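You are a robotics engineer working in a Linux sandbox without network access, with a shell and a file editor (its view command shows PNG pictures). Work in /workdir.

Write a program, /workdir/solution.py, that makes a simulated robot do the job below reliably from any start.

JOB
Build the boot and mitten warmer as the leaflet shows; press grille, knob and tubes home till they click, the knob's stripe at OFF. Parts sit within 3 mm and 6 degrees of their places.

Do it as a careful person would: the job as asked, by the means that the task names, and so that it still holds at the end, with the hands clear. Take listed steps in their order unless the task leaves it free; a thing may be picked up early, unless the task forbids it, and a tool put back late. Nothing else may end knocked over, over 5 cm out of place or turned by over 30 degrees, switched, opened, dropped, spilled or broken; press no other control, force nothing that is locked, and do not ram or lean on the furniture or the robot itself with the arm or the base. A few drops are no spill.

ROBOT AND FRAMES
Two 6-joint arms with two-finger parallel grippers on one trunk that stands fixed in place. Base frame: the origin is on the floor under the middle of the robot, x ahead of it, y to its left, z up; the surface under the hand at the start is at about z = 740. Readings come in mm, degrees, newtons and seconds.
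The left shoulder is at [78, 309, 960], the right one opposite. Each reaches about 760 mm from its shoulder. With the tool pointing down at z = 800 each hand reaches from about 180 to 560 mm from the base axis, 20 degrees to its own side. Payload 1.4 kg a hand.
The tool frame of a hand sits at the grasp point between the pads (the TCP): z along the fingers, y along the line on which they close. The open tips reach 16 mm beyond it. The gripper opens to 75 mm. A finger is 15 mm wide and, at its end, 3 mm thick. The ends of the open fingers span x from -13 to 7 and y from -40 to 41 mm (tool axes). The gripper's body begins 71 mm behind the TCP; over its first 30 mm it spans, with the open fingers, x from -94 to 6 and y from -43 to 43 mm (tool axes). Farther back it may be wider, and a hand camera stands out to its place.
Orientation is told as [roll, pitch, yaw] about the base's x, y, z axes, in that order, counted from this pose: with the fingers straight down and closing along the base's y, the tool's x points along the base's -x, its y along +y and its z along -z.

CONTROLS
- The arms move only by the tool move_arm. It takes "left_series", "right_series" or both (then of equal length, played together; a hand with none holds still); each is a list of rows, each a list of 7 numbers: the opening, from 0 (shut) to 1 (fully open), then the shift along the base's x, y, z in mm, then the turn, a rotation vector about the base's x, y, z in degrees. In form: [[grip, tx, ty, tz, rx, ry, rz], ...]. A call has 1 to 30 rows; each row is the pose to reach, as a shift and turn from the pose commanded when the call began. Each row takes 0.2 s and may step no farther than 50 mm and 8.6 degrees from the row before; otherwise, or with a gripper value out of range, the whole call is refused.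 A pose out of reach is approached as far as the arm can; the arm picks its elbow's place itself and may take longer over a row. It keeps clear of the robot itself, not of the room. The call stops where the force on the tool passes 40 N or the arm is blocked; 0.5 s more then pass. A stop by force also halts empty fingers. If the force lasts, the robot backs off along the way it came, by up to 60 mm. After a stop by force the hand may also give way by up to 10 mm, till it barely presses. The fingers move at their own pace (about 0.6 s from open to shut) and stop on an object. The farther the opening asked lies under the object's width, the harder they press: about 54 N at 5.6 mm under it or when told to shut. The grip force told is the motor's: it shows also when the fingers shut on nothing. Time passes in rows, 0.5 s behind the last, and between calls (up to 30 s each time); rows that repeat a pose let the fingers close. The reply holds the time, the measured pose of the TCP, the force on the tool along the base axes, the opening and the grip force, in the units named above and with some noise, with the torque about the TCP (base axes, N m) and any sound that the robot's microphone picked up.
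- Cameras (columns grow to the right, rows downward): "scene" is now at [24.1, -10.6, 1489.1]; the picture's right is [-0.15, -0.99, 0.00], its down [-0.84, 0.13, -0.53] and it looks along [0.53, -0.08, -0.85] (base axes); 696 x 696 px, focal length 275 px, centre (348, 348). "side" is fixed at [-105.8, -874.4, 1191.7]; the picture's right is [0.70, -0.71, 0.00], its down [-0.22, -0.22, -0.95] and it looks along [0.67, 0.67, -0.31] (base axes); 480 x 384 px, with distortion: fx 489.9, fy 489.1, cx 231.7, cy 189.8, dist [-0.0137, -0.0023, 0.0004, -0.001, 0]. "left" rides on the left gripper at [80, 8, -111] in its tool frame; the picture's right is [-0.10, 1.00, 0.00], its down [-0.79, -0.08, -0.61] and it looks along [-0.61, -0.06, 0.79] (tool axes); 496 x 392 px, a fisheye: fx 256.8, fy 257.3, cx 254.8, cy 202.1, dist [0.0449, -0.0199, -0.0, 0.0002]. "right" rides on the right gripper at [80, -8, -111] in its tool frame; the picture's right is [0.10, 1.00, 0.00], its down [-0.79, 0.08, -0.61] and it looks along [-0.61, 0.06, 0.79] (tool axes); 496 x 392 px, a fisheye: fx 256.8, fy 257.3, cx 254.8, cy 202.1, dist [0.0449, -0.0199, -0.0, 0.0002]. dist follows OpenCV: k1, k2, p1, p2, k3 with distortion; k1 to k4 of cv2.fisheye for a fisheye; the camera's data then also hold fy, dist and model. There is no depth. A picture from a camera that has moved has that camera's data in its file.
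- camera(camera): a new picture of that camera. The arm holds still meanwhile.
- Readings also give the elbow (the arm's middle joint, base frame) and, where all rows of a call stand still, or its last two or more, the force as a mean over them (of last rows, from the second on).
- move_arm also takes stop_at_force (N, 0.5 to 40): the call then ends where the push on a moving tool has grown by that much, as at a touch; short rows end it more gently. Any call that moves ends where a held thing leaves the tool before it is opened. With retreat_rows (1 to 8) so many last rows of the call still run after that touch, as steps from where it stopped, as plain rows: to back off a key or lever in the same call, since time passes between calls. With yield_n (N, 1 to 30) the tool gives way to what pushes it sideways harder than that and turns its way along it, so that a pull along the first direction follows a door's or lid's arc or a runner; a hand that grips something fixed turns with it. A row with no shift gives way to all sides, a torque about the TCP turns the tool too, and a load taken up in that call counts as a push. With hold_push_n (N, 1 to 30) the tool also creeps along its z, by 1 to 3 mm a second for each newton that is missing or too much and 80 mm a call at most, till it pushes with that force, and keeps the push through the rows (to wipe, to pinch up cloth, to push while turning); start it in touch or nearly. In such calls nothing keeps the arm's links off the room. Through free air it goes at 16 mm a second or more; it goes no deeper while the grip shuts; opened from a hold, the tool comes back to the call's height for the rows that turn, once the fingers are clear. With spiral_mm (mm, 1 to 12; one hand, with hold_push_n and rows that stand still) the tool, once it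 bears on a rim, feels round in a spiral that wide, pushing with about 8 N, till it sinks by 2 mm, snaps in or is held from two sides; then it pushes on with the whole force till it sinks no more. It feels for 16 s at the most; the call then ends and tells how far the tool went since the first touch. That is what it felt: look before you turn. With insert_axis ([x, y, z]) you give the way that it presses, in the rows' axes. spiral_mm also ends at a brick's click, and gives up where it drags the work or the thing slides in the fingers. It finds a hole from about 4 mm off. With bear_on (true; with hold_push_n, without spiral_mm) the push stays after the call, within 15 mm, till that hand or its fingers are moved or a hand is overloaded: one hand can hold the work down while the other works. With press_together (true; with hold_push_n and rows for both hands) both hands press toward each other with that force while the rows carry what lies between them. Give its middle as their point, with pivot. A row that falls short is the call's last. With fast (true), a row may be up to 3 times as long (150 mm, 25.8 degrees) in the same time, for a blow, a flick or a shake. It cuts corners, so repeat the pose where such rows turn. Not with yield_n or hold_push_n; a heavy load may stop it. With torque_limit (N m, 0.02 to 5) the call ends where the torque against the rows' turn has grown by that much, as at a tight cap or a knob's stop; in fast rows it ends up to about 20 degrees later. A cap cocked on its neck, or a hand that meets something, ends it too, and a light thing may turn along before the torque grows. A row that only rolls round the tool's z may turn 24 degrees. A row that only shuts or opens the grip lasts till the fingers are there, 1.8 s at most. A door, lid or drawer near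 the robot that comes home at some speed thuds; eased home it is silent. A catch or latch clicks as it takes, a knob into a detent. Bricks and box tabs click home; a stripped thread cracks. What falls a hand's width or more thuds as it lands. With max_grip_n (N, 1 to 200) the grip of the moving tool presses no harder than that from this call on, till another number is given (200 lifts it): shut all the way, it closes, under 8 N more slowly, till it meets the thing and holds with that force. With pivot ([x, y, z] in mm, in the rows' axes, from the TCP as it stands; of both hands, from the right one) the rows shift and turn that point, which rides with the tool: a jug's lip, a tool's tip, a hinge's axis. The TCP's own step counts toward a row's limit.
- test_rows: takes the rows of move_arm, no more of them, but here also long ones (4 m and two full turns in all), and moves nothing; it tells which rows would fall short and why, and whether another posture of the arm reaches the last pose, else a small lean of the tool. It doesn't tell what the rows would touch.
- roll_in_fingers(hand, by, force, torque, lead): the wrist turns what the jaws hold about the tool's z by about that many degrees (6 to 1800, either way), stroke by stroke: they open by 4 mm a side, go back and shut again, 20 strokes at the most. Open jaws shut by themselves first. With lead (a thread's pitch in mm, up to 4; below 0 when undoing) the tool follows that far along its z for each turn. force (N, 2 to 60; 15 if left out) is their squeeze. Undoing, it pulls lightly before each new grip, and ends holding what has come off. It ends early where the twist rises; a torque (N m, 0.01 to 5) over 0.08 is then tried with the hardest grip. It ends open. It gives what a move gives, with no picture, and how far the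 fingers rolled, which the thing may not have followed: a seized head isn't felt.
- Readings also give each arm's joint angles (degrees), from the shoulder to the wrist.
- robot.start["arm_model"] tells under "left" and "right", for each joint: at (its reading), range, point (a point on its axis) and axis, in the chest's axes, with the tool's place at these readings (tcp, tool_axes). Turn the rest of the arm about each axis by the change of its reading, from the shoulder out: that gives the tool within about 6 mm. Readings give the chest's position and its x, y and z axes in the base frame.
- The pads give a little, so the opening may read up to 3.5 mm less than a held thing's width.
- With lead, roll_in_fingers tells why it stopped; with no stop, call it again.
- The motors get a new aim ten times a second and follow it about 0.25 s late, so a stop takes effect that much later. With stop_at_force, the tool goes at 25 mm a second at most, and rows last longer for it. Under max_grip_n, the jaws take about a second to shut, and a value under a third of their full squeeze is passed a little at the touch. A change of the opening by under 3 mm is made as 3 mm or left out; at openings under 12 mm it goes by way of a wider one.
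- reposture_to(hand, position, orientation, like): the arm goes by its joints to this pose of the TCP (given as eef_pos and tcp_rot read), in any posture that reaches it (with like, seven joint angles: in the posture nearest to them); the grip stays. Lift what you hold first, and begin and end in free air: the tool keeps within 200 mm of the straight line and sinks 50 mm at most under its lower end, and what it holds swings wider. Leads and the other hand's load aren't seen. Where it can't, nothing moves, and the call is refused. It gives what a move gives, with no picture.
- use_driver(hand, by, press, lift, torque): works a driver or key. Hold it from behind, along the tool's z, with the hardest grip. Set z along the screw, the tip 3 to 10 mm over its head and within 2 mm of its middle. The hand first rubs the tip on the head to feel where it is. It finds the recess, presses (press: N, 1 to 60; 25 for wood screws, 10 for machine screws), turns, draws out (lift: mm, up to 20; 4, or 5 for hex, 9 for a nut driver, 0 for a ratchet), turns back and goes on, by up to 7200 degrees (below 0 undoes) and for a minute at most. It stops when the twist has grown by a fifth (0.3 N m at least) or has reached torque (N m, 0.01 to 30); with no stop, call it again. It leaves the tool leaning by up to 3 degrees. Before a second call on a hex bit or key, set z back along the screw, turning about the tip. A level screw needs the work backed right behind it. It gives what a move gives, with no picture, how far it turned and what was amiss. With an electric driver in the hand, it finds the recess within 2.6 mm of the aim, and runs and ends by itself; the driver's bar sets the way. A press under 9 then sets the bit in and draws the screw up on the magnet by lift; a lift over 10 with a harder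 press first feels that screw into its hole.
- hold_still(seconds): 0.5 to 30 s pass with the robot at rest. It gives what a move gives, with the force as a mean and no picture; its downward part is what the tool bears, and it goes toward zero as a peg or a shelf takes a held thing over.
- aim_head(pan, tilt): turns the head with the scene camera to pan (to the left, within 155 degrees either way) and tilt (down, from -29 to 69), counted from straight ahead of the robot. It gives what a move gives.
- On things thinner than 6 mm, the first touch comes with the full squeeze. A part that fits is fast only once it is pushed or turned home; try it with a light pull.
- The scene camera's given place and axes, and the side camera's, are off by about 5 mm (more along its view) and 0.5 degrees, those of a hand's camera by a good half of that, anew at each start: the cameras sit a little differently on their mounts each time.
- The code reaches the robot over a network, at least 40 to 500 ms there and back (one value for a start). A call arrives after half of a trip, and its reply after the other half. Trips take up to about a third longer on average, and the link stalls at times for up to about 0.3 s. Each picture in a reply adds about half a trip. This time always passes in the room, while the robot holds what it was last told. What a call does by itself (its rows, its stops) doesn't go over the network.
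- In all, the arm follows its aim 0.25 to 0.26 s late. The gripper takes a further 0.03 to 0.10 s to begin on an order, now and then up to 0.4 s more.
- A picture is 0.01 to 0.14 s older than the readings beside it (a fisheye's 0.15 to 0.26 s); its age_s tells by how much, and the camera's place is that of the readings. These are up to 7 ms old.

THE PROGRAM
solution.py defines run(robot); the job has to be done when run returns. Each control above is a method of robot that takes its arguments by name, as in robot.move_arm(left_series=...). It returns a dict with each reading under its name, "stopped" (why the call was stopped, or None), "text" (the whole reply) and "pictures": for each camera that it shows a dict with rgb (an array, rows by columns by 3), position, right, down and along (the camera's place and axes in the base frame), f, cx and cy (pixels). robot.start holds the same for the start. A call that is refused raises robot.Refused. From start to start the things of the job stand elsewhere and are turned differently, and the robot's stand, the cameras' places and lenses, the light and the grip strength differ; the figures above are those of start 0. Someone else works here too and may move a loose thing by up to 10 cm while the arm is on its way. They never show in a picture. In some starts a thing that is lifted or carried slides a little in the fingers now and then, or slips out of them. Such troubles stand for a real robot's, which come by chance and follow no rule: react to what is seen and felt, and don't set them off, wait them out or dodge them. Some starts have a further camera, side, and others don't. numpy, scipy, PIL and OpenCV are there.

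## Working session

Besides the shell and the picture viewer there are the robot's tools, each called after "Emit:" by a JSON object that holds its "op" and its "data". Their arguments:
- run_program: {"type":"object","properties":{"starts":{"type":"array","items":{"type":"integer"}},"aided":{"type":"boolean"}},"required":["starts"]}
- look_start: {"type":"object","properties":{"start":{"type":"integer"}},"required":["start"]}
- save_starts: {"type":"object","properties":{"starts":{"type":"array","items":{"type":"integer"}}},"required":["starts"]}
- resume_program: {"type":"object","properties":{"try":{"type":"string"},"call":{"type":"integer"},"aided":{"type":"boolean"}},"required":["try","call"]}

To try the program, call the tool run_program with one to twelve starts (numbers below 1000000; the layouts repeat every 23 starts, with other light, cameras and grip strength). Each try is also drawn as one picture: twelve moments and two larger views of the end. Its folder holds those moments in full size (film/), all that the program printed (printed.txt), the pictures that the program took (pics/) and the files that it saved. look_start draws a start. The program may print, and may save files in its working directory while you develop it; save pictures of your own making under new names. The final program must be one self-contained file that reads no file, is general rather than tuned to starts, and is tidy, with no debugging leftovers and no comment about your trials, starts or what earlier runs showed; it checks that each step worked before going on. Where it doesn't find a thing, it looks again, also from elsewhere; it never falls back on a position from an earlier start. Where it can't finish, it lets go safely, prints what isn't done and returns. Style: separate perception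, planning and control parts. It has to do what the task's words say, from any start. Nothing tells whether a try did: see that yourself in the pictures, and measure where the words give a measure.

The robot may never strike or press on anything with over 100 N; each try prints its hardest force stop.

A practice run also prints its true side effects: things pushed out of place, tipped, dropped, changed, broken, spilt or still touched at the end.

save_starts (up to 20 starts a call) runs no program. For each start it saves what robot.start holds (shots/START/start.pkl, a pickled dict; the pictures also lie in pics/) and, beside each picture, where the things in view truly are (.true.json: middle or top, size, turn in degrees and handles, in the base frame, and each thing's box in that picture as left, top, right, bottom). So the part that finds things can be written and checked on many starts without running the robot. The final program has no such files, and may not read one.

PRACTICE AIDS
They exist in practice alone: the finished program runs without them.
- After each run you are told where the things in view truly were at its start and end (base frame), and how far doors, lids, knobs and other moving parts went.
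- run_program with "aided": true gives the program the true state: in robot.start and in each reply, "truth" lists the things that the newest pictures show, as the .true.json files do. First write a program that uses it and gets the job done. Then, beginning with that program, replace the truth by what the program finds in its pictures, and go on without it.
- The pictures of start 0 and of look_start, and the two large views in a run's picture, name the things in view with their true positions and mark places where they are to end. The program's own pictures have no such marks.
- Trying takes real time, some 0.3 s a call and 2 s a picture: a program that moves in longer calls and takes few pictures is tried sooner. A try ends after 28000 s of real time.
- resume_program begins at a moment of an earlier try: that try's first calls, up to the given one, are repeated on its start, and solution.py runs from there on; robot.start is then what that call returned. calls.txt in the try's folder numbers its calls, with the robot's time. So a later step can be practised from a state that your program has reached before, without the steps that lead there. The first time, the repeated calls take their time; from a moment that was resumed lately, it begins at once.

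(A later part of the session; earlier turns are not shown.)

```bash
cd /workdir; cat src/g_planning.py
```

```text
# ======================================================================================
# Planning: how to take a part, where to put it down, and the way there
# ======================================================================================

PARKED = np.array([-55, 0, 92, 78, 90, 0]) * DEG
ARM_ROOM = 25.0         # kept around an arm on its way
LOOK_RISE = 30.0        # how far over a part the hand stops to look at it
SEAT_RISE = 12.0        # how far over the rim of its seat a part stops to be looked at


def rising(tool):
    """The way up from a grasp that leads along the pads."""
    closing = tool[..., :3, 1]
    return unit(UP - closing * closing[..., 2:])


def risen(tool, by):
    return shift(by * rising(tool)) @ tool


def hand_gaps(side, tools, openings, solids, growth=0.03):
    """Clearances of the hand, whose parts count as larger the farther back they are."""
    centres, radii = hand_balls(side, openings)
    radii = radii + np.clip(-growth * centres[..., 2], 0, 3)
    return clearance(apply(tools, centres), radii, solids, 20.0)


class Grasps:
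    """The ways in which the hand fits on a kind of part: tool poses in the part's frame.

    Makeshift grasps, with the fingertips or askew, only serve to move it to a better place.
    """

    def __init__(self, kind, makeshift):
        if kind in TUBES:
            rows = [grid(np.arange(-90, 91, 6), kind.holds, 0, 0, 0)]
            more = grid(np.r_[-90:-41:12, 42:91:12], kind.holds[::2], 0, [0, -18, 18, -36, 36], [3, 6])
        else:
            spins = np.arange(0, 360, 7.5) if kind is KNOB else 0
            tilts = np.arange(-40, 61, 5) if kind is KNOB else np.r_[-40:40:5, 40:91:2.5]
            rows = [grid(tilts, kind.holds, spins, 0, 0)]
            more = grid(tilts[tilts > 30], kind.holds[-2:], spins, 0, 5)
        tilt, hold, spin, skew, short = np.concatenate(rows + [more] * makeshift, 1)
        poses = (shift(0, 0, hold) @ turn(0, skew * DEG) @ tool_pose(spin * DEG, tilt * DEG)
                 @ shift(0, 0, -PINCH[2] - short))
        openings = (kind.width + 26 * np.abs(np.sin(skew * DEG))) / np.cos(skew * DEG) + 12 - short / 2
        gaps = np.min([hand_gaps(side, poses, openings, kind.solids(np.eye(4)), 0)
                       for side in MIRROR], 0)
        costs = (4 / (gaps.clip(0) + 1) + (0.02 if kind in TUBES else 0.08) * (hold - hold.min())
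                 + (short > 0) * (5 + short / 2 + np.abs(skew) / 6))
        fits = gaps > 2
        self.poses, self.openings, self.costs = poses[fits], openings[fits], costs[fits]
        self.kind, self.sure = kind, short[fits] == 0


@dataclass(eq=False)
class Stop:
    """A pose at which a part rests, and what it costs to have a hand on it there."""
    pose: np.ndarray
    seat: Seat = None
    costs: np.ndarray = None        # by hand and grasp
    frames: np.ndarray = None       # the best of the poses that look the same, by hand and grasp
    checked: bool = False           # against the things around it


@dataclass
class Move:
    """One hand takes a part, seen as lying at `start`, to `goal`."""
    part: Thing
    cost: float
    side: str
    grasp: np.ndarray               # the tool's pose in the part's frame
    opening: float                  # the least with which the fingers pass the part
    sure: bool
    start: np.ndarray
    goal: np.ndarray
    seat: Seat


class GraspPlanner:
    RELAY_COST = 2.5
    HIGH_COST = 14.0

    def __init__(self, world, calibration):
        self.world, self.calibration = world, calibration
        self.grasps = cache(Grasps)
        self.failures = []          # tool poses at which something went wrong

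    @staticmethod
    def alike(kind):
        """The turns of a part that leave it looking the same."""
        spins = turn(2, np.arange(0, 1 if kind is KNOB else 360, 7.5) * DEG)
        return np.concatenate([spins, turn(0, np.pi) @ spins]) if kind in TUBES else spins

    # ---- one hand on one part ----

    def obstacles(self, part):
        return [TABLE] + self.world.solids([part])

    def rate(self, side, tools, openings, sure, seat, solids):
        """The cost of having the hand at each of some poses on a part; inf where it cannot.

        With a makeshift grasp the hand may roll farther, and may brush against things.
        With no solids given, only the table is minded, and that roughly.
        """
        costs = np.full(len(tools), np.inf)
        rise = seat.depth + SEAT_RISE if seat else LOOK_RISE
        lean, roll = (np.pi - lean_of(tools)) / DEG, np.abs(tools[:, 2, 1])
        k = np.flatnonzero((lean < 78) & (roll < np.where(sure, 0.52, 0.75)))
        k = k[joint_margin(solve_joints(side, tools[k])) > -8]
        q = self.calibration.joints(side, tools[k])
        margin = np.minimum(joint_margin(q),
                            joint_margin(self.calibration.joints(side, risen(tools[k], rise))))
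        k, q, margin = k[margin > 1], q[margin > 1], margin[margin > 1]
        openings, slack = (np.broadcast_to(values, len(tools))[k]
                           for values in (openings, np.where(sure, 0, 3)))
        lowest = apply(tools[k], [(7, 0, 16), (-7, 0, 16), (95, 0, -112)])[..., 2].min(1)
        gaps = np.minimum(lowest - TABLE_HEIGHT - (openings / 2 + 3) * roll[k], 20)
        if solids and len(k):
            gaps = clearance(*self.calibration.link_balls(side, q), solids + TRUNK) - 10
            for height in (seat.recess if seat else 0, rise):
                free = gaps + slack > 1.5
                gaps[free] = np.minimum(gaps[free], hand_gaps(
                    side, risen(tools[k[free]], height), openings[free], solids))
        leaning = ((lean[k] - 10) / 45) ** 2 * (1.0 if seat else 0.3)
        if seat:
            leaning += ((lean[k] - 54).clip(0) / 8) ** 2
        tightness = np.where(gaps > 1.5, 10 / gaps.clip(1), 10 - 2 * gaps)
        costs[k] = np.where(gaps + slack > 1.5, tightness + 4 / margin + leaning + 4 * roll[k] ** 2,
                            np.inf)
        for failure in self.failures if len(k) else ():
            apart = difference(failure, tools[k]) / np.repeat([25, 15 * DEG], 3)
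            costs[k] += 4 * np.exp(-0.5 * (apart ** 2).sum(1))
        return costs

    def assess(self, grasps, stop, solids):
        frames = stop.pose @ self.alike(grasps.kind)
        tools = (frames[:, None] @ grasps.poses).reshape(-1, 4, 4)
        openings, sure = np.tile(grasps.openings, len(frames)), np.tile(grasps.sure, len(frames))
        costs = np.array([self.rate(side, tools, openings, sure, stop.seat, solids)
                          for side in MIRROR]).reshape(2, len(frames), -1)
        stop.costs, stop.frames = costs.min(1) + grasps.costs / 2, frames[costs.argmin(1)]
        stop.checked = solids is not None
        if stop.seat:
            stop.costs[:, ~grasps.sure] = np.inf
        return stop

    def widest_opening(self, side, part, tool, least):
        """An opening that leaves the fingers more room around a part, if its neighbours allow."""
        openings = np.minimum(least + np.array([0, 3, 6, 9]), FULL_OPENING)
        gaps = hand_gaps(side, tool, openings, self.obstacles(part))
        return openings[gaps >= min(gaps[0] - 0.5, 4)].max()

    def place_for(self, side, part, grasp, stops):
        """The best pose, and its seat, for a part held as it is at one of some stops; or None."""
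        solids, options = self.obstacles(part), []
        for stop in stops:
            frames = stop.pose @ self.alike(part.shape)
            costs = self.rate(side, frames @ grasp, part.shape.width + 9, False, stop.seat, solids)
            options.append((costs.min(), frames[costs.argmin()], stop.seat))
        best = min(options, key=lambda option: option[0], default=(np.inf,))
        return best[1:] if np.isfinite(best[0]) else None

    # ---- sequences of moves ----

    def relay_stops(self, part):
        """Free places on the table where a part can be put down and taken anew."""
        kind = part.shape
        lying = kind in TUBES or lean_of(part.pose) > 40 * DEG
        reach = kind.length / 2 if lying else kind.radius
        spots = self.world.spots(np.array([[280, -500], [640, 500]]), 20, reach + 45)
        spots[:, 2] = TABLE_HEIGHT + 8
        x, y = spots[:, :2].T
        room = clearance(spots[:, None], reach, self.world.solids([part]), 70.0)
        chosen = []
        for k in np.argsort(-room + 0.05 * np.hypot(x - 400, y)):
            if room[k] > 18 and all(np.linalg.norm(spots[k] - spots[j]) > 95 for j in chosen):
                chosen.append(k)
        stances = []
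        if kind not in TUBES:
            stances += list(kind.standing() @ turn(2, np.arange(0, 360 if kind is KNOB else 1, 45) * DEG))
        if lying and kind.length > 2 * kind.radius:
            stances += list(kind.lying(np.arange(0, 180 if kind in TUBES else 360, 30) * DEG))
        return [Stop(shift(x[k], y[k], 0) @ stance) for k in chosen[:14] for stance in stances]

    def seat_stops(self, grasps, seats, solids):
        """Stops at some seats; one that would hamper the filling of another costs more."""
        def ease(stop):
            return np.sort(stop.costs.min(0)[grasps.sure].clip(0, 20))[:grasps.sure.sum() // 2].mean()

        stops = [self.assess(grasps, Stop(self.world.goal(seat), seat), solids) for seat in seats]
        harms = [sum(ease(self.assess(grasps, Stop(other.pose, other.seat),
                                      solids + grasps.kind.solids(stop.pose))) - ease(other)
                     for other in stops if other is not stop) for stop in stops]
        for stop, harm in zip(stops, harms):
            stop.costs += 1.5 * (harm - min(harms))
        return stops

    def cheapest_chain(self, first, relays, ends):
        """The cheapest list of stops from the first to an end, over two relays at most."""
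        def step(a, b):
            return (a.costs + b.costs).min()

        chains = [(0.0, [first])]
        best = (np.inf, None)
        for _ in range(3):
            for (cost, chain), end in itertools.product(chains, ends):
                best = min(best, (cost + step(chain[-1], end), chain + [end]), key=lambda c: c[0])
            chains = [min(((cost + step(chain[-1], relay) + self.RELAY_COST, chain + [relay])
                           for cost, chain in chains), key=lambda c: c[0], default=(np.inf, None))
                      for relay in relays]
            chains = sorted((c for c in chains if c[0] < best[0]), key=lambda c: c[0])[:40]
        return best

    def chain_move(self, part, seats, grasps):
        """The first move of the best way into one of some seats, or, with none, to a free place."""
        solids = self.obstacles(part)
        first = self.assess(grasps, Stop(part.pose), solids)
        if not np.isfinite(first.costs).any():
            return None
        ends = self.seat_stops(grasps, seats, solids)
        cost, chain = self.cheapest_chain(first, [], ends)
        least = first.costs.min() + min((end.costs.min() for end in ends), default=0)
        if cost > least + self.RELAY_COST + 3:
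            relays = [self.assess(grasps, stop, None) for stop in self.relay_stops(part)
                      if np.linalg.norm(origin(stop.pose) - origin(part.pose)) > (0 if seats else 100)]
            while True:
                cost, chain = self.cheapest_chain(first, *((relays, ends) if seats else ([], relays)))
                unchecked = [stop for stop in chain or () if not stop.checked]
                if not unchecked:
                    break
                self.assess(grasps, unchecked[0], solids)
        return chain and self.move_between(part, cost, grasps, first, chain[1])

    @staticmethod
    def move_between(part, cost, grasps, first, second):
        hand, k = np.unravel_index((first.costs + second.costs).argmin(), first.costs.shape)
        return Move(part, cost, list(MIRROR)[hand], grasps.poses[k], grasps.openings[k],
                    grasps.sure[k], first.frames[hand, k], second.frames[hand, k], second.seat)

    def next_move(self, parts, seats):
        """The best first move that gets one of some parts nearer to a seat; None if there is none."""
        moves = []
        for makeshift in (False, True):
            if all(move.cost > self.HIGH_COST for move in moves):
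                moves += filter(None, (self.chain_move(part, seats, self.grasps(part.shape, makeshift))
                                       for part in parts))
        return min(moves, key=lambda move: move.cost, default=None)

    def clearing_move(self, part):
        """A move that takes the nearest loose neighbour, if it can be had, away from a part."""
        centres, radii = part.shape.balls()

        def gap(other):
            return clearance(apply(part.pose, centres), radii, other.shape.solids(other.pose), 99.0)

        others = [other for other in self.world.loose() if other is not part and other.pose is not None]
        moves = (self.next_move([other], []) for other in sorted(others, key=gap) if gap(other) < 70)
        return next(filter(None, moves), None)

    def pressing_move(self, part):
        """A grasp on a part that is in its seat; None if there is none."""
        grasps = self.grasps(part.shape, False)
        stop = self.assess(grasps, Stop(self.world.goal(part.seat), part.seat), self.obstacles(part))
        cost = stop.costs.min()
        return self.move_between(part, cost, grasps, stop, stop) if np.isfinite(cost) else None


class PathPlanner:
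    def __init__(self, world, calibration):
        self.world, self.calibration = world, calibration
        self.random = np.random.default_rng(0)

    # ---- ways through the air ----

    def arm_gaps(self, side, q, opening, load):
        """Clearances of a whole arm in several postures; the load is a part and its grasp."""
        centres, radii = hand_balls(side, opening)
        solids = [TABLE] + TRUNK + self.world.solids([load[0]] if load else [])
        if load:
            inner, sizes = load[0].shape.balls()
            centres, radii = np.r_[centres, apply(inverse(load[1]), inner)], np.r_[radii, sizes]
        hand = apply(self.calibration.tool(side, q), centres)
        return np.minimum(clearance(hand, radii, solids, 70.0),
                          clearance(*self.calibration.link_balls(side, q), solids, 70.0))

    @staticmethod
    def travel_of(q0, q1):
        """Roughly how far, in mm, the hand gets between postures."""
        return np.linalg.norm((q1 - q0) * [550, 450, 400, 280, 220, 130], axis=-1)

    def postures_along(self, q0, q1):
        return np.linspace(q0, q1, int(self.travel_of(q0, q1) / 10) + 2)

    def route(self, side, start, goal, opening, load=None, room=ARM_ROOM):
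        """Postures along a free way between two, and the clearance at each; or None."""
        ends = np.array([start, goal])
        end_gaps = self.arm_gaps(side, ends, opening, load)

        def is_free(q0, q1):
            q = self.postures_along(q0, q1)
            needed = (end_gaps - 1.5 + 0.12 * self.travel_of(q[:, None], ends)).min(1)
            return (self.arm_gaps(side, q, opening, load) > np.minimum(needed, room)).all()

        corners = [start, goal] if is_free(start, goal) else self.explore(start, goal, is_free)
        if corners is None:
            return self.route(side, start, goal, opening, load, room / 2) if room > 8 else None
        q = np.concatenate([self.postures_along(a, b) for a, b in zip(corners, corners[1:])])
        return q, self.arm_gaps(side, q, opening, load)

    def explore(self, start, goal, is_free):
        """Grows random trees from both postures until they meet; returns the way's corners."""
        trees = [[[start]], [[goal]]]
        for attempt in range(300):
            mine, other = trees[attempt % 2], trees[1 - attempt % 2]
            aim = mine[0][0] + self.random.uniform(0, 0.6) * (other[0][0] - mine[0][0])
            aim = aim + self.random.normal([0, -22, 3, 10, 0, 0], [15, 15, 18, 18, 15, 20]) * DEG
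            aim = np.clip(aim, JOINT_LOW + 5 * DEG, JOINT_HIGH - 5 * DEG)
            branch = min(mine, key=lambda way: self.travel_of(way[-1], aim))
            share = min(1, self.random.uniform(40, 250) / self.travel_of(branch[-1], aim))
            new = branch[-1] + share * (aim - branch[-1])
            if is_free(branch[-1], new):
                mine.append(branch + [new])
                meeting = min(other, key=lambda way: self.travel_of(way[-1], new))
                if is_free(new, meeting[-1]):
                    way = mine[-1] + meeting[::-1]
                    return self.shortened(way[::-1] if attempt % 2 else way, is_free)
        return None

    @staticmethod
    def shortened(way, is_free):
        corners, k = [way[0]], 0
        while k < len(way) - 1:
            k = next(j for j in range(len(way) - 1, k, -1) if j == k + 1 or is_free(way[k], way[j]))
            corners.append(way[k])
        return corners

    # ---- places to look from ----

    def viewpoints(self, side, target, distances, room):
        """Free postures from which the hand's camera has a point in the open half of its view."""
        heading, tilt, roll, distance = grid(np.arange(-140, 141, 20), np.arange(-38, 63, 11),
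                                             [-25, 0, 25], distances)
        sight = nominal_camera(side) @ turn(0, 14 * DEG) @ shift(0, 0, distance)
        tools = turn(2, heading * DEG) @ turn(0, roll * DEG) @ tool_pose(0, tilt * DEG)
        tools = shift(target - origin(tools @ sight)) @ tools
        q = self.calibration.joints(side, tools)
        q = q[joint_margin(q) > 5]
        return q[self.arm_gaps(side, q, FULL_OPENING, None) > room] if len(q) else q

    def viewpoint(self, side, thing, near, unlike=()):
        """A posture, near a given one, with a clear and steep view of a thing; or None.

        It keeps away from the postures in `unlike`, and the hand stays over all loose parts.
        """
        target = origin(thing.pose)
        q = self.viewpoints(side, target, (220, 260, 310), 45)
        q = q[origin(self.calibration.tool(side, q))[:, 2] > TABLE_HEIGHT + 110] if len(q) else q
        if not len(q):
            return None
        eyes = origin(self.calibration.hand_camera(side, q, 0))
        costs = (0.5 * self.travel_of(q, near) + 400 * (1 - unit(eyes - target)[:, 2])
                 + np.linalg.norm(eyes - target, axis=1))
        for other in unlike:
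            costs += 400 * np.exp(-(self.travel_of(q, other) / 150) ** 2)
        points = np.concatenate([solid.corners()[::3] for solid in thing.shape.solids(thing.pose)])
        solids = self.world.solids([thing])
        best = np.argsort(costs)[:40]
        hidden = [np.any([solid.hides(eye, points, -1) for solid in solids], 0).mean()
                  for eye in eyes[best]]
        return q[best[(costs[best] + 500 * np.array(hidden)).argmin()]]
```

```bash
cd /workdir; cat src/h_control.py
```

```text
# ======================================================================================
# Control of one arm
# ======================================================================================

class Blocked(Exception):
    """An arm could not make a move."""


class Arm:
    """Moves one hand.  Poses are true ones, except for `command`, which is as the motors see it."""

    ROWS_A_CALL = 30
    DITHER = np.array([1, 1, -1, 1, 1, 1]) * 0.5 * DEG      # shakes the joints free of friction

    def __init__(self, robot, side, calibration):
        self.robot, self.side, self.calibration = robot, side, calibration
        self.q, self.play, self.bias = None, np.zeros(6), np.zeros(6)
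        self.sounds = ""
        self.read(robot.start)
        self.command = self.q.copy()
        self.opening = self.width

    def read(self, reply):
        pose = shift(reply[self.side + "_eef_pos"])
        pose[:3, :3] = Rotation.from_euler("xyz", reply[self.side + "_tcp_rot"], True).as_matrix()
        q = solve_joints(self.side, pose @ POINTING_DOWN)
        if self.q is not None:
            self.play = np.clip(self.play + (q - self.q) / (0.15 * DEG), -1, 1)
        self.q, self.width = q, reply[self.side + "_width"]
        self.sounds += " " + (reply.get("heard") or "")

    def listen(self):
        """The sounds since the last time."""
        sounds, self.sounds = self.sounds, ""
        return sounds

    def tool(self):
        return self.calibration.tool(self.side, self.q - FLEX * (self.command - self.q), self.play)

    def joints_for(self, pose):
        return self.calibration.joints(self.side, pose, self.play)

    def send(self, postures, opening=None):
        """Commands some postures, one a row."""
        postures = np.clip(postures, JOINT_LOW - [0, 0, 0.05, 0, 0, 0], JOINT_HIGH)
        self.opening = self.opening if opening is None else opening
        rows, last = [], self.command
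        for q in postures:
            step = difference(forward(self.side, last), forward(self.side, q))
            count = int(max(np.linalg.norm(step[:3]) / 46, np.linalg.norm(step[3:]) / (8 * DEG))) + 1
            rows += list(np.linspace(last, q, count + 1)[1:])
            last = q
        for k in range(0, len(rows), self.ROWS_A_CALL):
            q = np.array(rows[k:k + self.ROWS_A_CALL])
            steps = difference(forward(self.side, self.command), forward(self.side, q))
            grip = np.full(len(q), np.clip(self.opening / FULL_OPENING, 0, 1))
            series = np.c_[grip, steps[:, :3], steps[:, 3:] / DEG].tolist()
            reply = self.robot.move_arm(**{self.side + "_series": series})
            self.command = q[-1]
            self.read(reply)
            if reply["stopped"]:
                self.resync()
                raise Blocked(reply["stopped"])

    def resync(self):
        """Makes the robot's commanded pose, which a stop leaves unknown, the present one."""
        self.command, self.bias = self.q, np.zeros(6)
        pose = forward(self.side, self.q)
        turns = Rotation.from_matrix((pose @ inverse(POINTING_DOWN))[:3, :3]).as_euler("xyz", True)
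        with suppress(self.robot.Refused):
            self.read(self.robot.reposture_to(hand=self.side, position=origin(pose).tolist(),
                                              orientation=turns.tolist(),
                                              like=np.insert(self.q / DEG, 2, 0).tolist()))

    def set_opening(self, opening):
        self.send([self.command], opening)

    def follow(self, postures, gaps, opening=None):
        """Goes along a planned way, the slower the nearer it comes to things."""
        tools = forward(self.side, postures)
        steps = difference(tools[:-1], tools[1:])
        far = np.linalg.norm(steps[:, :3], axis=1)
        turned = np.linalg.norm(steps[:, 3:], axis=1)
        pace = np.clip(0.9 * np.minimum(gaps[:-1], gaps[1:]), 12, 44)
        time = np.r_[0, np.cumsum(np.maximum(far / pace, turned / (pace / 44 * 7.8 * DEG)) + 1e-6)]
        moments = np.linspace(0, time[-1], int(time[-1]) + 2)[1:]
        self.bias = np.zeros(6)
        self.send(np.stack([np.interp(moments, time, joint) for joint in postures.T], -1), opening)
        if np.abs(difference(tools[-1], forward(self.side, self.q))[:3]).max() > 25:
            self.resync()
            raise Blocked("the arm fell short of its way")

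    def pushing(self, force, point):
        """By how much the command must lead the joints for a point of the tool to exert a force."""
        point = apply(self.tool(), [point])[0]
        return joint_torques(self.side, self.q, force, point) * (1 + FLEX) / STIFFNESS

    def steer(self, stages, point=PINCH, dither=1.0, circling=0.0):
        """Goes straight through stages: a pose, a downward force at a point, a number of rows.

        With `circling`, a level force of that size goes round and round meanwhile.
        """
        pose, postures = self.tool(), []
        lead = self.command - self.joints_for(pose)
        for next_pose, force, rows in stages:
            shares = np.arange(1, rows + 1) / rows
            next_lead = self.pushing(-force * UP, point) + self.bias
            postures += list(self.joints_for(between(pose, next_pose, shares))
                             + lead + shares[:, None] * (next_lead - lead))
            pose, lead = next_pose, next_lead
        row = np.arange(len(postures))
        fading = np.clip(row[::-1] / 3, 0, 1)[:, None]
        sideways = np.array([self.pushing(np.eye(3)[k], point) for k in (0, 1)])
        round_about = np.c_[np.cos(row * np.pi / 3), np.sin(row * np.pi / 3)] @ sideways
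        shaking = (-1.0) ** row[:, None] * self.DITHER
        self.send(postures + fading * (dither * shaking + circling * round_about))

    def hover(self, pose, rows=3):
        """Goes to a pose in free air, and learns by how much the joints fall short there."""
        self.steer([(pose, 0, rows), (pose, 0, 5)])
        self.bias = self.bias + 0.6 * np.clip(self.joints_for(pose) - self.q, -DEG, DEG)

    def relax(self):
        """Takes all force off whatever the hand holds or touches."""
        self.steer([(self.tool(), 0, 5)], dither=0.6)

    def rise(self, by, along=None):
        """Goes up as far as the joints allow, by default along the pads."""
        tool = self.tool()
        heights = np.linspace(by, 0, 11)
        poses = shift(heights[:, None] * (rising(tool) if along is None else along)) @ tool
        margins = joint_margin(self.joints_for(poses))
        k = np.argmax(margins >= min(margins[-1], 0))
        self.steer([(poses[k], 0, int(heights[k] / 8) + 1)], dither=0)


class Insertion:
    """Feels a held part into its seat.  Offsets are those of its foot from the seat's mouth."""

    HOVER = 7.0
    TOUCH = 3.0                     # N
    CIRCLES = (1.1, 1.6, 2.2)       # N
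    PRESSES = (21.0, 27.0)          # N

    def __init__(self, arm, grasp, goal, seat):
        to_foot = shift(0, 0, -seat.kind.length / 2)
        self.arm, self.depth = arm, seat.depth
        self.at_mouth = shift(0, 0, seat.depth) @ goal @ grasp
        self.foot = origin(inverse(grasp) @ to_foot)
        self.mouth = apply(self.at_mouth, [self.foot])[0]
        self.tolerance = min(0.45 * seat.depth, 8)

    def tool_at(self, aside, height):
        return shift(*aside[:2], height) @ self.at_mouth

    def offset(self):
        return apply(self.arm.tool(), [self.foot])[0] - self.mouth

    def steer(self, aside, stages, **options):
        stages = [(self.tool_at(aside, height), force, rows) for height, force, rows in stages]
        self.arm.steer(stages, self.foot, **options)
        return self.offset()[2]

    def is_in(self):
        return self.offset()[2] < self.tolerance - self.depth

    def seek(self, aside):
        """Sets the part down and rubs it round until it drops in; tells whether it did."""
        self.arm.hover(self.tool_at(aside, self.HOVER))
        rim = 0.0
        height = self.steer(aside, [(-1, 0, 6), (-1, self.TOUCH, 5)])
        for force in (*self.CIRCLES, None):
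            if height < rim - 2.5:
                height = rim = self.sink()
            if self.is_in() or force is None or np.linalg.norm(self.offset()[:2] - aside[:2]) > 7:
                break
            rim = height if abs(height - rim) > 2.5 else rim
            height = self.steer(aside, [(rim - 1, self.TOUCH, 14)], dither=0, circling=force)
        return self.is_in()

    def sink(self):
        """Lowers a part that seems to have entered to the bottom of its seat."""
        aside = self.offset()
        rows = int(np.clip((self.depth + aside[2]) / 2, 1, 8))
        return self.steer(aside, [(-self.depth, 0, rows), (-self.depth, 4, 7)])

    def withdraw(self):
        here = self.offset()
        self.steer(here, [(here[2], 0, 3), (max(here[2], 0) + SEAT_RISE, 0, 4)], dither=0.5)

    def press(self):
        """Presses the part home; tells whether it clicked."""
        here = self.offset()
        self.arm.listen()
        for force in self.PRESSES:
            with suppress(Blocked):
                self.steer(here, [(here[2], force, 8), (here[2], force, 4)], dither=0.6)
            if "snap" in self.arm.sounds:
                break
        self.steer(here, [(here[2], 0, 7)], dither=0.6)
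        return "snap" in self.arm.sounds and "pop" not in self.arm.listen()

    def resists_pull(self):
        here = self.offset()
        lifted = self.steer(here, [(here[2], -4, 3), (here[2], -4, 5)]) - here[2]
        self.steer(here, [(here[2], 0, 4), (here[2], self.TOUCH, 3), (here[2], 0, 3)])
        return lifted < 2.5
```

```bash
cd /workdir; cat src/i_job.py
```

```text
# ======================================================================================
# The job
# ======================================================================================

class Setback(Exception):
    """A step did not work, and can be tried again."""


@dataclass
class Hold:
    """A part in a hand; the grasps are the tool's pose in the part's frame."""
    arm: Arm
    part: Thing
    grasp: np.ndarray           # as last seen
    taken: np.ndarray           # as the fingers closed, or since the part slid


def squared_up(grasp):
    """A grasp as it is once the pads have centred the part and turned it parallel to them."""
    pose = inverse(grasp)
    pose = aligned(pose, pose[:3, 2] * [1, 0, 1])
    pose[1, 3] = 0
    return inverse(pose)


class Builder:
    PATIENCE = 10               # setbacks in a row after which the job is given up
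    AIMS = ((0, 0), (0, 0), (4, 0), (-4, 0), (0, 3.5), (0, -3.5), (8, 0), (-8, 0))

    def __init__(self, robot):
        self.robot = robot
        self.steps = leaflet_steps()
        self.world = World(self.steps)
        self.calibration = Calibration()
        self.arms = {side: Arm(robot, side, self.calibration) for side in MIRROR}
        self.eyes = Perception(robot, self.arms, self.world, self.calibration)
        self.grasp_planner = GraspPlanner(self.world, self.calibration)
        self.path_planner = PathPlanner(self.world, self.calibration)
        self.hold = None
        self.calibrated = set()
        self.looked_from = []       # postures from which a part could not be made out

    # ---- getting about ----

    def travel(self, arm, goal, opening=None):
        """Takes an arm to a posture, the other one being out of the way."""
        if goal is not PARKED:
            self.park(self.arms[OTHER[arm.side]])
        load = (self.hold.part, self.hold.grasp) if self.hold and self.hold.arm is arm else None
        way = self.path_planner.route(arm.side, arm.q, goal, max(opening or 0, arm.width), load)
        if way is None:
            raise Setback("no free way for the arm")
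        arm.follow(*way, opening)

    def park(self, arm):
        if np.abs(arm.q - PARKED).max() > 5 * DEG:
            self.travel(arm, PARKED)

    def calibrate(self, arm):
        """Looks at the base from the postures in which an arm is least well known."""
        side = arm.side
        postures = self.path_planner.viewpoints(side, origin(self.world.base.pose), (250, 330), 55)

        def doubt(q):
            covariance = self.calibration.uncertainty(partial(self.calibration.tool, side, q, 0))
            return np.trace(covariance[:3, :3]) + 200 ** 2 * np.trace(covariance[3:, 3:])

        postures = list(postures[::len(postures) // 60 + 1])
        postures.sort(key=lambda q, middle=np.median(postures, 0): -self.path_planner.travel_of(q, middle))
        good_looks = 0
        for _ in range(min(9, len(postures))):
            self.travel(arm, postures.pop(), FULL_OPENING)
            good_looks += self.eyes.look(side).shows_base
            if good_looks == 5:
                break
            if good_looks:
                postures.sort(key=doubt)
        if good_looks < 2:
            raise Setback("the hand's camera does not find the base")
        self.calibrated.add(side)

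    def ready_arm(self, side):
        if side not in self.calibrated:
            self.calibrate(self.arms[side])
        return self.arms[side]

    # ---- finding things ----

    def survey(self, fallen=False):
        """Looks over the table with the head's camera, the arms being out of the way."""
        for arm in self.arms.values():
            self.park(arm)
        for pan in (None, 0, 30, -30):
            if pan is not None:
                self.robot.aim_head(pan=pan, tilt=55)
            view = self.eyes.look("scene")
            if view.shows_base:
                self.eyes.find_table(view)
                self.eyes.take_stock(view, fallen)
                return view
        raise Setback("the base is not to be seen")

    def locate(self, kind):
        """The loose parts of a kind; if all are lost, the hands' cameras search the table."""
        def found():
            return [part for part in self.world.loose(kind) if part.pose is not None]

        if not found():
            view = self.survey(fallen=True)
            spots = self.world.spots(WORK_AREA.clip(None, [840, 760]), 25, 10) + (TABLE_HEIGHT + 15) * UP
            solids = self.world.solids()
            spots = spots[clearance(spots[:, None], 0, solids) > 5]
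            wanted = 1 + 8.0 * ~view.sees(spots, solids)
            for part in self.world.loose(kind):
                if part.last_place is not None:
                    wanted += 20 * (np.linalg.norm((spots - part.last_place)[:, :2], axis=1) < 110)
            for _ in range(12):
                if found():
                    break
                wanted *= 1 - 0.9 * self.look_among(spots, wanted)
        if not found():
            raise Setback(f"no {kind.name} is to be seen")
        return found()

    def look_among(self, spots, wanted):
        """Takes stock from over the most wanted of some spots; tells which ones that has covered."""
        near = np.linalg.norm(spots[:, None] - spots, axis=-1) < 110
        k = (near @ wanted).argmax()
        arm = self.ready_arm("left" if spots[k, 1] > 0 else "right")
        posture = self.path_planner.viewpoint(arm.side, Thing(BOOT, shift(spots[k])), arm.q)
        if posture is None:
            return near[k]
        self.travel(arm, posture, FULL_OPENING)
        view = self.eyes.look(arm.side)
        self.eyes.take_stock(view, fallen=True)
        covered = view.sees(spots, self.world.solids()) & (np.linalg.norm(spots - view.eye, axis=1) < 400)
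        return covered | (np.linalg.norm(spots - spots[k], axis=1) < 60)

    def look_at(self, arm, thing, near, unlike=()):
        """A view of a thing from well above it."""
        posture = self.path_planner.viewpoint(arm.side, thing, near, unlike)
        if posture is None:
            raise Setback("no place to look from")
        self.travel(arm, posture, FULL_OPENING)
        return self.eyes.look(arm.side)

    def study(self, part, move):
        """Measures a loose part from above, with the hand that is to take it."""
        arm = self.ready_arm(move.side if move else "left" if origin(part.pose)[1] > 0 else "right")
        near = arm.joints_for(move.start @ move.grasp) if move else arm.q
        for _ in range(3):
            if self.eyes.study(self.look_at(arm, part, near, self.looked_from), part):
                return arm.side
            if part.pose is None:
                break
            self.looked_from.append(arm.q)
        part.lose()
        raise Setback(f"the {part.shape.name} is not where it was")

    # ---- taking a part and letting it go ----

    def reach_for(self, move, measure):
        """Brings the open fingers round a part, after a last look, and shuts them."""
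        arm, part = self.arms[move.side], move.part
        part.pose = move.start
        planned = move.start @ move.grasp
        opening = self.grasp_planner.widest_opening(arm.side, part, planned, move.opening)
        self.travel(arm, arm.joints_for(risen(planned, LOOK_RISE)), opening)
        arm.hover(risen(planned, LOOK_RISE), 1)
        if not measure(self.eyes.look(arm.side), part):
            raise Setback(f"the {part.shape.name} is not as expected")
        tool = part.pose @ move.grasp
        if (np.abs(difference(planned, tool)) > np.repeat([9, 9 * DEG], 3)).any():
            raise Setback(f"the {part.shape.name} lies otherwise than planned")
        arm.steer([(risen(tool, 20), 0, 3), (tool, 0, 6), (tool, 0, 4)])
        miss = np.linalg.norm(origin(arm.tool() @ shift(PINCH)) - origin(tool @ shift(PINCH)))
        if miss > 5:
            raise Setback("something is in the fingers' way")
        if miss > 1.8:
            arm.bias = arm.bias + 0.6 * (arm.joints_for(tool) - arm.q)
            arm.steer([(tool, 0, 6)])
        self.grip(arm, part, move.sure)

    def grip(self, arm, part, sure=True):
        grasp = inverse(part.pose) @ arm.tool()
        arm.set_opening(0)
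        if not -4 < arm.width - part.shape.width < (3 if sure else 35):
            part.doubt = None
            raise Setback(f"the fingers did not close on the {part.shape.name}")
        if arm.width < part.shape.width + 1:
            grasp = squared_up(grasp)
        self.hold, part.held = Hold(arm, part, grasp, grasp), True

    def check_hold(self):
        """Notes where the held part is, or that it has slipped out."""
        hold = self.hold
        hold.part.pose = hold.arm.tool() @ inverse(hold.grasp)
        if hold.arm.width < 0.5 * hold.part.shape.width:
            self.hold = None
            hold.part.lose()
            raise Setback(f"the {hold.part.shape.name} slipped out of the fingers")

    def look_at_hold(self):
        """Measures how the part sits in the fingers; returns the view."""
        hold = self.hold
        self.check_hold()
        view = self.eyes.look(hold.arm.side)
        grasp = self.eyes.measure_held(view, hold.part, hold.arm.tool(), hold.taken)
        if grasp is not None:
            hold.grasp = grasp
            if (np.abs(difference(inverse(hold.taken), inverse(grasp))) > np.repeat([4, 4 * DEG], 3)).any():
                hold.taken = grasp
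        self.check_hold()
        return view

    def let_go(self, pose, seat=None):
        """Opens the fingers on a part that rests at a pose, and takes the hand up and away."""
        arm, part = self.hold.arm, self.hold.part
        clicked = part.clicked
        opening = self.grasp_planner.widest_opening(arm.side, part, arm.tool(), arm.width + 9)
        arm.set_opening(opening)
        self.hold = None
        part.rest_at(pose, seat)
        part.clicked = clicked
        arm.rise(LOOK_RISE)

    def put_down(self, goal):
        """Puts the held part on the table."""
        hold, arm = self.hold, self.hold.arm
        self.travel(arm, arm.joints_for(shift(0, 0, 20) @ goal @ hold.grasp))
        self.look_at_hold()
        tool = goal @ hold.grasp
        arm.hover(shift(0, 0, 10) @ tool)
        arm.steer([(tool, 0, 5), (tool, 1.5, 4)])
        arm.relax()
        self.check_hold()
        self.let_go(shift(*(origin(hold.part.pose) - origin(goal))[:2], 0) @ goal)

    # ---- fitting a part ----

    def place_for_hold(self, stops):
        return self.grasp_planner.place_for(self.hold.arm.side, self.hold.part, self.hold.grasp, stops)

    def aim_at(self, seat):
        """The insertion of the held part, as it now sits in the fingers, and its pose when home."""
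        place = self.place_for_hold([Stop(self.world.goal(seat), seat)])
        if place is None:
            raise Setback(f"the {seat.kind.name} cannot be fitted as it is held")
        return Insertion(self.hold.arm, self.hold.grasp, place[0], seat), place[0]

    def fit(self, seat):
        """Feels the held part into a seat, presses it home if it is to click, and lets it go."""
        hold, arm = self.hold, self.hold.arm
        insertion, goal = self.aim_at(seat)
        self.travel(arm, arm.joints_for(insertion.tool_at((0, 0), SEAT_RISE + 3)))
        arm.hover(insertion.tool_at((0, 0), SEAT_RISE), 1)
        arm.listen()
        for aim in self.AIMS:
            self.calibration.doubt_base(0.7, 0.2)
            self.check_carrier(self.look_at_hold(), seat)
            goal = spun_like(self.world.goal(seat), goal) if seat.kind is not KNOB else self.world.goal(seat)
            insertion = Insertion(arm, hold.grasp, goal, seat)
            across = insertion.at_mouth[:3, 1]
            if insertion.seek(aim[0] * np.cross(across, UP) + aim[1] * across):
                break
            insertion.withdraw()
        else:
            raise Setback(f"the {seat.kind.name} does not go in")
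        self.check_hold()
        if insertion.offset()[2] < -seat.depth - insertion.tolerance:
            raise Setback(f"the {seat.kind.name} finds nothing to rest on")
        hold.part.pose, hold.part.seat = goal, seat
        if seat.clicks:
            self.press_home(insertion)
        else:
            arm.relax()
            self.note_pop(arm, seat)
        self.let_go(goal, seat)
        self.calibration.doubt_base(1, 0.3)
        self.confirm(arm, hold.part)

    def note_pop(self, arm, seat):
        carrier = self.world.part_in(seat.on)
        if carrier and "pop" in arm.listen():
            carrier.clicked = False
            return True
        return False

    def check_carrier(self, view, seat):
        carrier = self.world.part_in(seat.on)
        if carrier:
            if self.note_pop(self.hold.arm, seat):
                raise Setback("a tube has come loose")
            if self.eyes.measure_seated(view, carrier) is False:
                carrier.pose = spun_like(self.world.goal(carrier.seat), carrier.pose)

    def press_home(self, insertion):
        """Presses the held part; if it does not click, lets it right itself and presses again."""
        arm, part = self.hold.arm, self.hold.part
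        part.clicked = insertion.press()
        if not part.clicked:
            arm.relax()
            arm.set_opening(arm.width + 7)
            self.hold, part.held = None, False
            self.grip(arm, part)
            insertion = Insertion(arm, inverse(part.pose) @ arm.tool(), part.pose, part.seat)
            part.clicked = insertion.press() or insertion.resists_pull()

    def press_anew(self, part):
        """Takes a new hold on a part that is in its seat but has not clicked, and presses it."""
        move = self.grasp_planner.pressing_move(part)
        if move is None:
            raise Setback(f"the {part.shape.name} cannot be reached")
        arm = self.ready_arm(move.side)
        self.grasp_planner.failures.append(move.start @ move.grasp)
        self.confirm(arm, part, self.look_at(arm, part, arm.joints_for(move.start @ move.grasp)))
        self.reach_for(move, lambda view, part: self.eyes.measure_seated(view, part) is not False)
        part.pose = spun_like(self.world.goal(part.seat), part.pose)
        insertion = Insertion(arm, self.hold.grasp, part.pose, part.seat)
        insertion.steer((0, 0), [(insertion.offset()[2], 2, 6)])
        self.press_home(insertion)
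        self.let_go(part.pose, part.seat)
        self.calibration.doubt_base(1, 0.3)
        if not part.clicked:
            raise Setback(f"the {part.shape.name} does not click")

    def confirm(self, arm, part, view=None):
        """Makes sure that a part is in its seat, looking from elsewhere if it seems not to be."""
        postures = []
        seen = self.eyes.measure_seated(view or self.eyes.look(arm.side), part)
        while seen is False and len(postures) < 2:
            postures.append(arm.q)
            seen = self.eyes.measure_seated(self.look_at(arm, part, arm.q, postures), part)
        if seen is False:
            for other in self.world.parts:
                if other.seat and other.seat.on is part.seat:
                    other.lose()
            part.lose()
            raise Setback(f"the {part.shape.name} is not in its place")

    # ---- the order of things ----

    def supply(self, seats):
        """Makes one move that brings a part nearer to one of some seats."""
        parts = self.locate(seats[0].kind)
        move = self.grasp_planner.next_move(parts, seats)
        part = move.part if move else parts[len(self.grasp_planner.failures) % len(parts)]
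        for _ in range(2):
            side = self.study(part, move)
            move = self.grasp_planner.next_move([part], seats) or self.grasp_planner.clearing_move(part)
            if move is None:
                self.grasp_planner.failures.append(part.pose)
                raise Setback(f"the {part.shape.name} cannot be reached")
            if move.side == side and move.part is part:
                break
            part = move.part
        arm = self.ready_arm(move.side)
        failures = self.grasp_planner.failures
        failures.append(move.start @ move.grasp)
        self.reach_for(move, self.eyes.measure)
        arm.rise(LOOK_RISE + 10, UP)
        self.look_at_hold()
        failures[-1] = move.goal @ move.grasp
        if move.seat:
            self.fit(move.seat)
        else:
            place = self.place_for_hold([Stop(move.goal)])
            if place is None:
                raise Setback(f"the {part.shape.name} cannot be put down as planned")
            self.put_down(place[0])
        failures.pop()

    def next_task(self):
        """The first thing that the leaflet asks and that is not done; None if there is none."""
        for step in self.steps:
            for part in map(self.world.part_in, step):
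                if part and part.seat.clicks and not part.clicked:
                    return partial(self.press_anew, part)
            seats = [seat for seat in step if not self.world.part_in(seat)]
            if seats:
                return partial(self.supply, seats)
        return None

    def undone(self):
        seats = [(seat, self.world.part_in(seat)) for step in self.steps for seat in step]
        return [seat.kind.name for seat, part in seats if not part or seat.clicks and not part.clicked]

    def inspect(self):
        """Looks the finished warmer over."""
        for part in self.world.parts:
            side = "left" if origin(part.pose)[1] > 0 else "right"
            if part.shape is BOOT:
                arm = self.ready_arm(side)
                view = self.look_at(arm, self.world.base, arm.q)
                for other in self.world.parts:
                    self.confirm(arm, other, view)
                return

    def clear_hands(self):
        """After a setback: puts down what is held, and takes the hands up from the things."""
        if self.hold:
            with suppress(Setback):
                self.check_hold()
        if self.hold and self.hold.part.seat:
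            self.hold.arm.relax()
            self.let_go(self.hold.part.pose, self.hold.part.seat)
        for arm in self.arms.values():
            held = self.hold and self.hold.arm is arm
            if not held and arm.opening == 0:
                arm.set_opening(min(arm.width + 15, FULL_OPENING))
            if self.path_planner.arm_gaps(arm.side, arm.q[None], arm.width, None)[0] < 20 or held:
                arm.rise(LOOK_RISE)
        if self.hold:
            self.look_at_hold()
            place = self.place_for_hold(self.grasp_planner.relay_stops(self.hold.part))
            if place is None:
                raise Setback("no place to put the part down")
            self.put_down(place[0])

    def build(self):
        """Works through the leaflet until all is done, or until setbacks keep coming."""
        setbacks, fewest_left, troubled = 0, len(self.undone()), False
        while setbacks < self.PATIENCE:
            try:
                if troubled:
                    self.clear_hands()
                troubled = False
                if self.world.base.pose is None:
                    self.survey()
                task = self.next_task()
                if task is None:
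                    self.inspect()
                    return
                task()
            except (Setback, Blocked, self.robot.Refused) as trouble:
                print(f"Setback: {trouble}.")
                setbacks, troubled = setbacks + 1, True
            if len(self.undone()) < fewest_left:
                setbacks, fewest_left = 0, len(self.undone())
                self.grasp_planner.failures.clear()
                self.looked_from.clear()

    def finish(self):
        """Leaves the hands empty and clear of the table."""
        for action in (self.clear_hands, *(partial(self.park, arm) for arm in self.arms.values())):
            with suppress(Setback, Blocked, self.robot.Refused):
                action()


def run(robot):
    builder = Builder(robot)
    try:
        builder.build()
    finally:
        builder.finish()
        undone = builder.undone()
        print(f"Not done: {', '.join(undone)}." if undone else "The warmer is built.")
```

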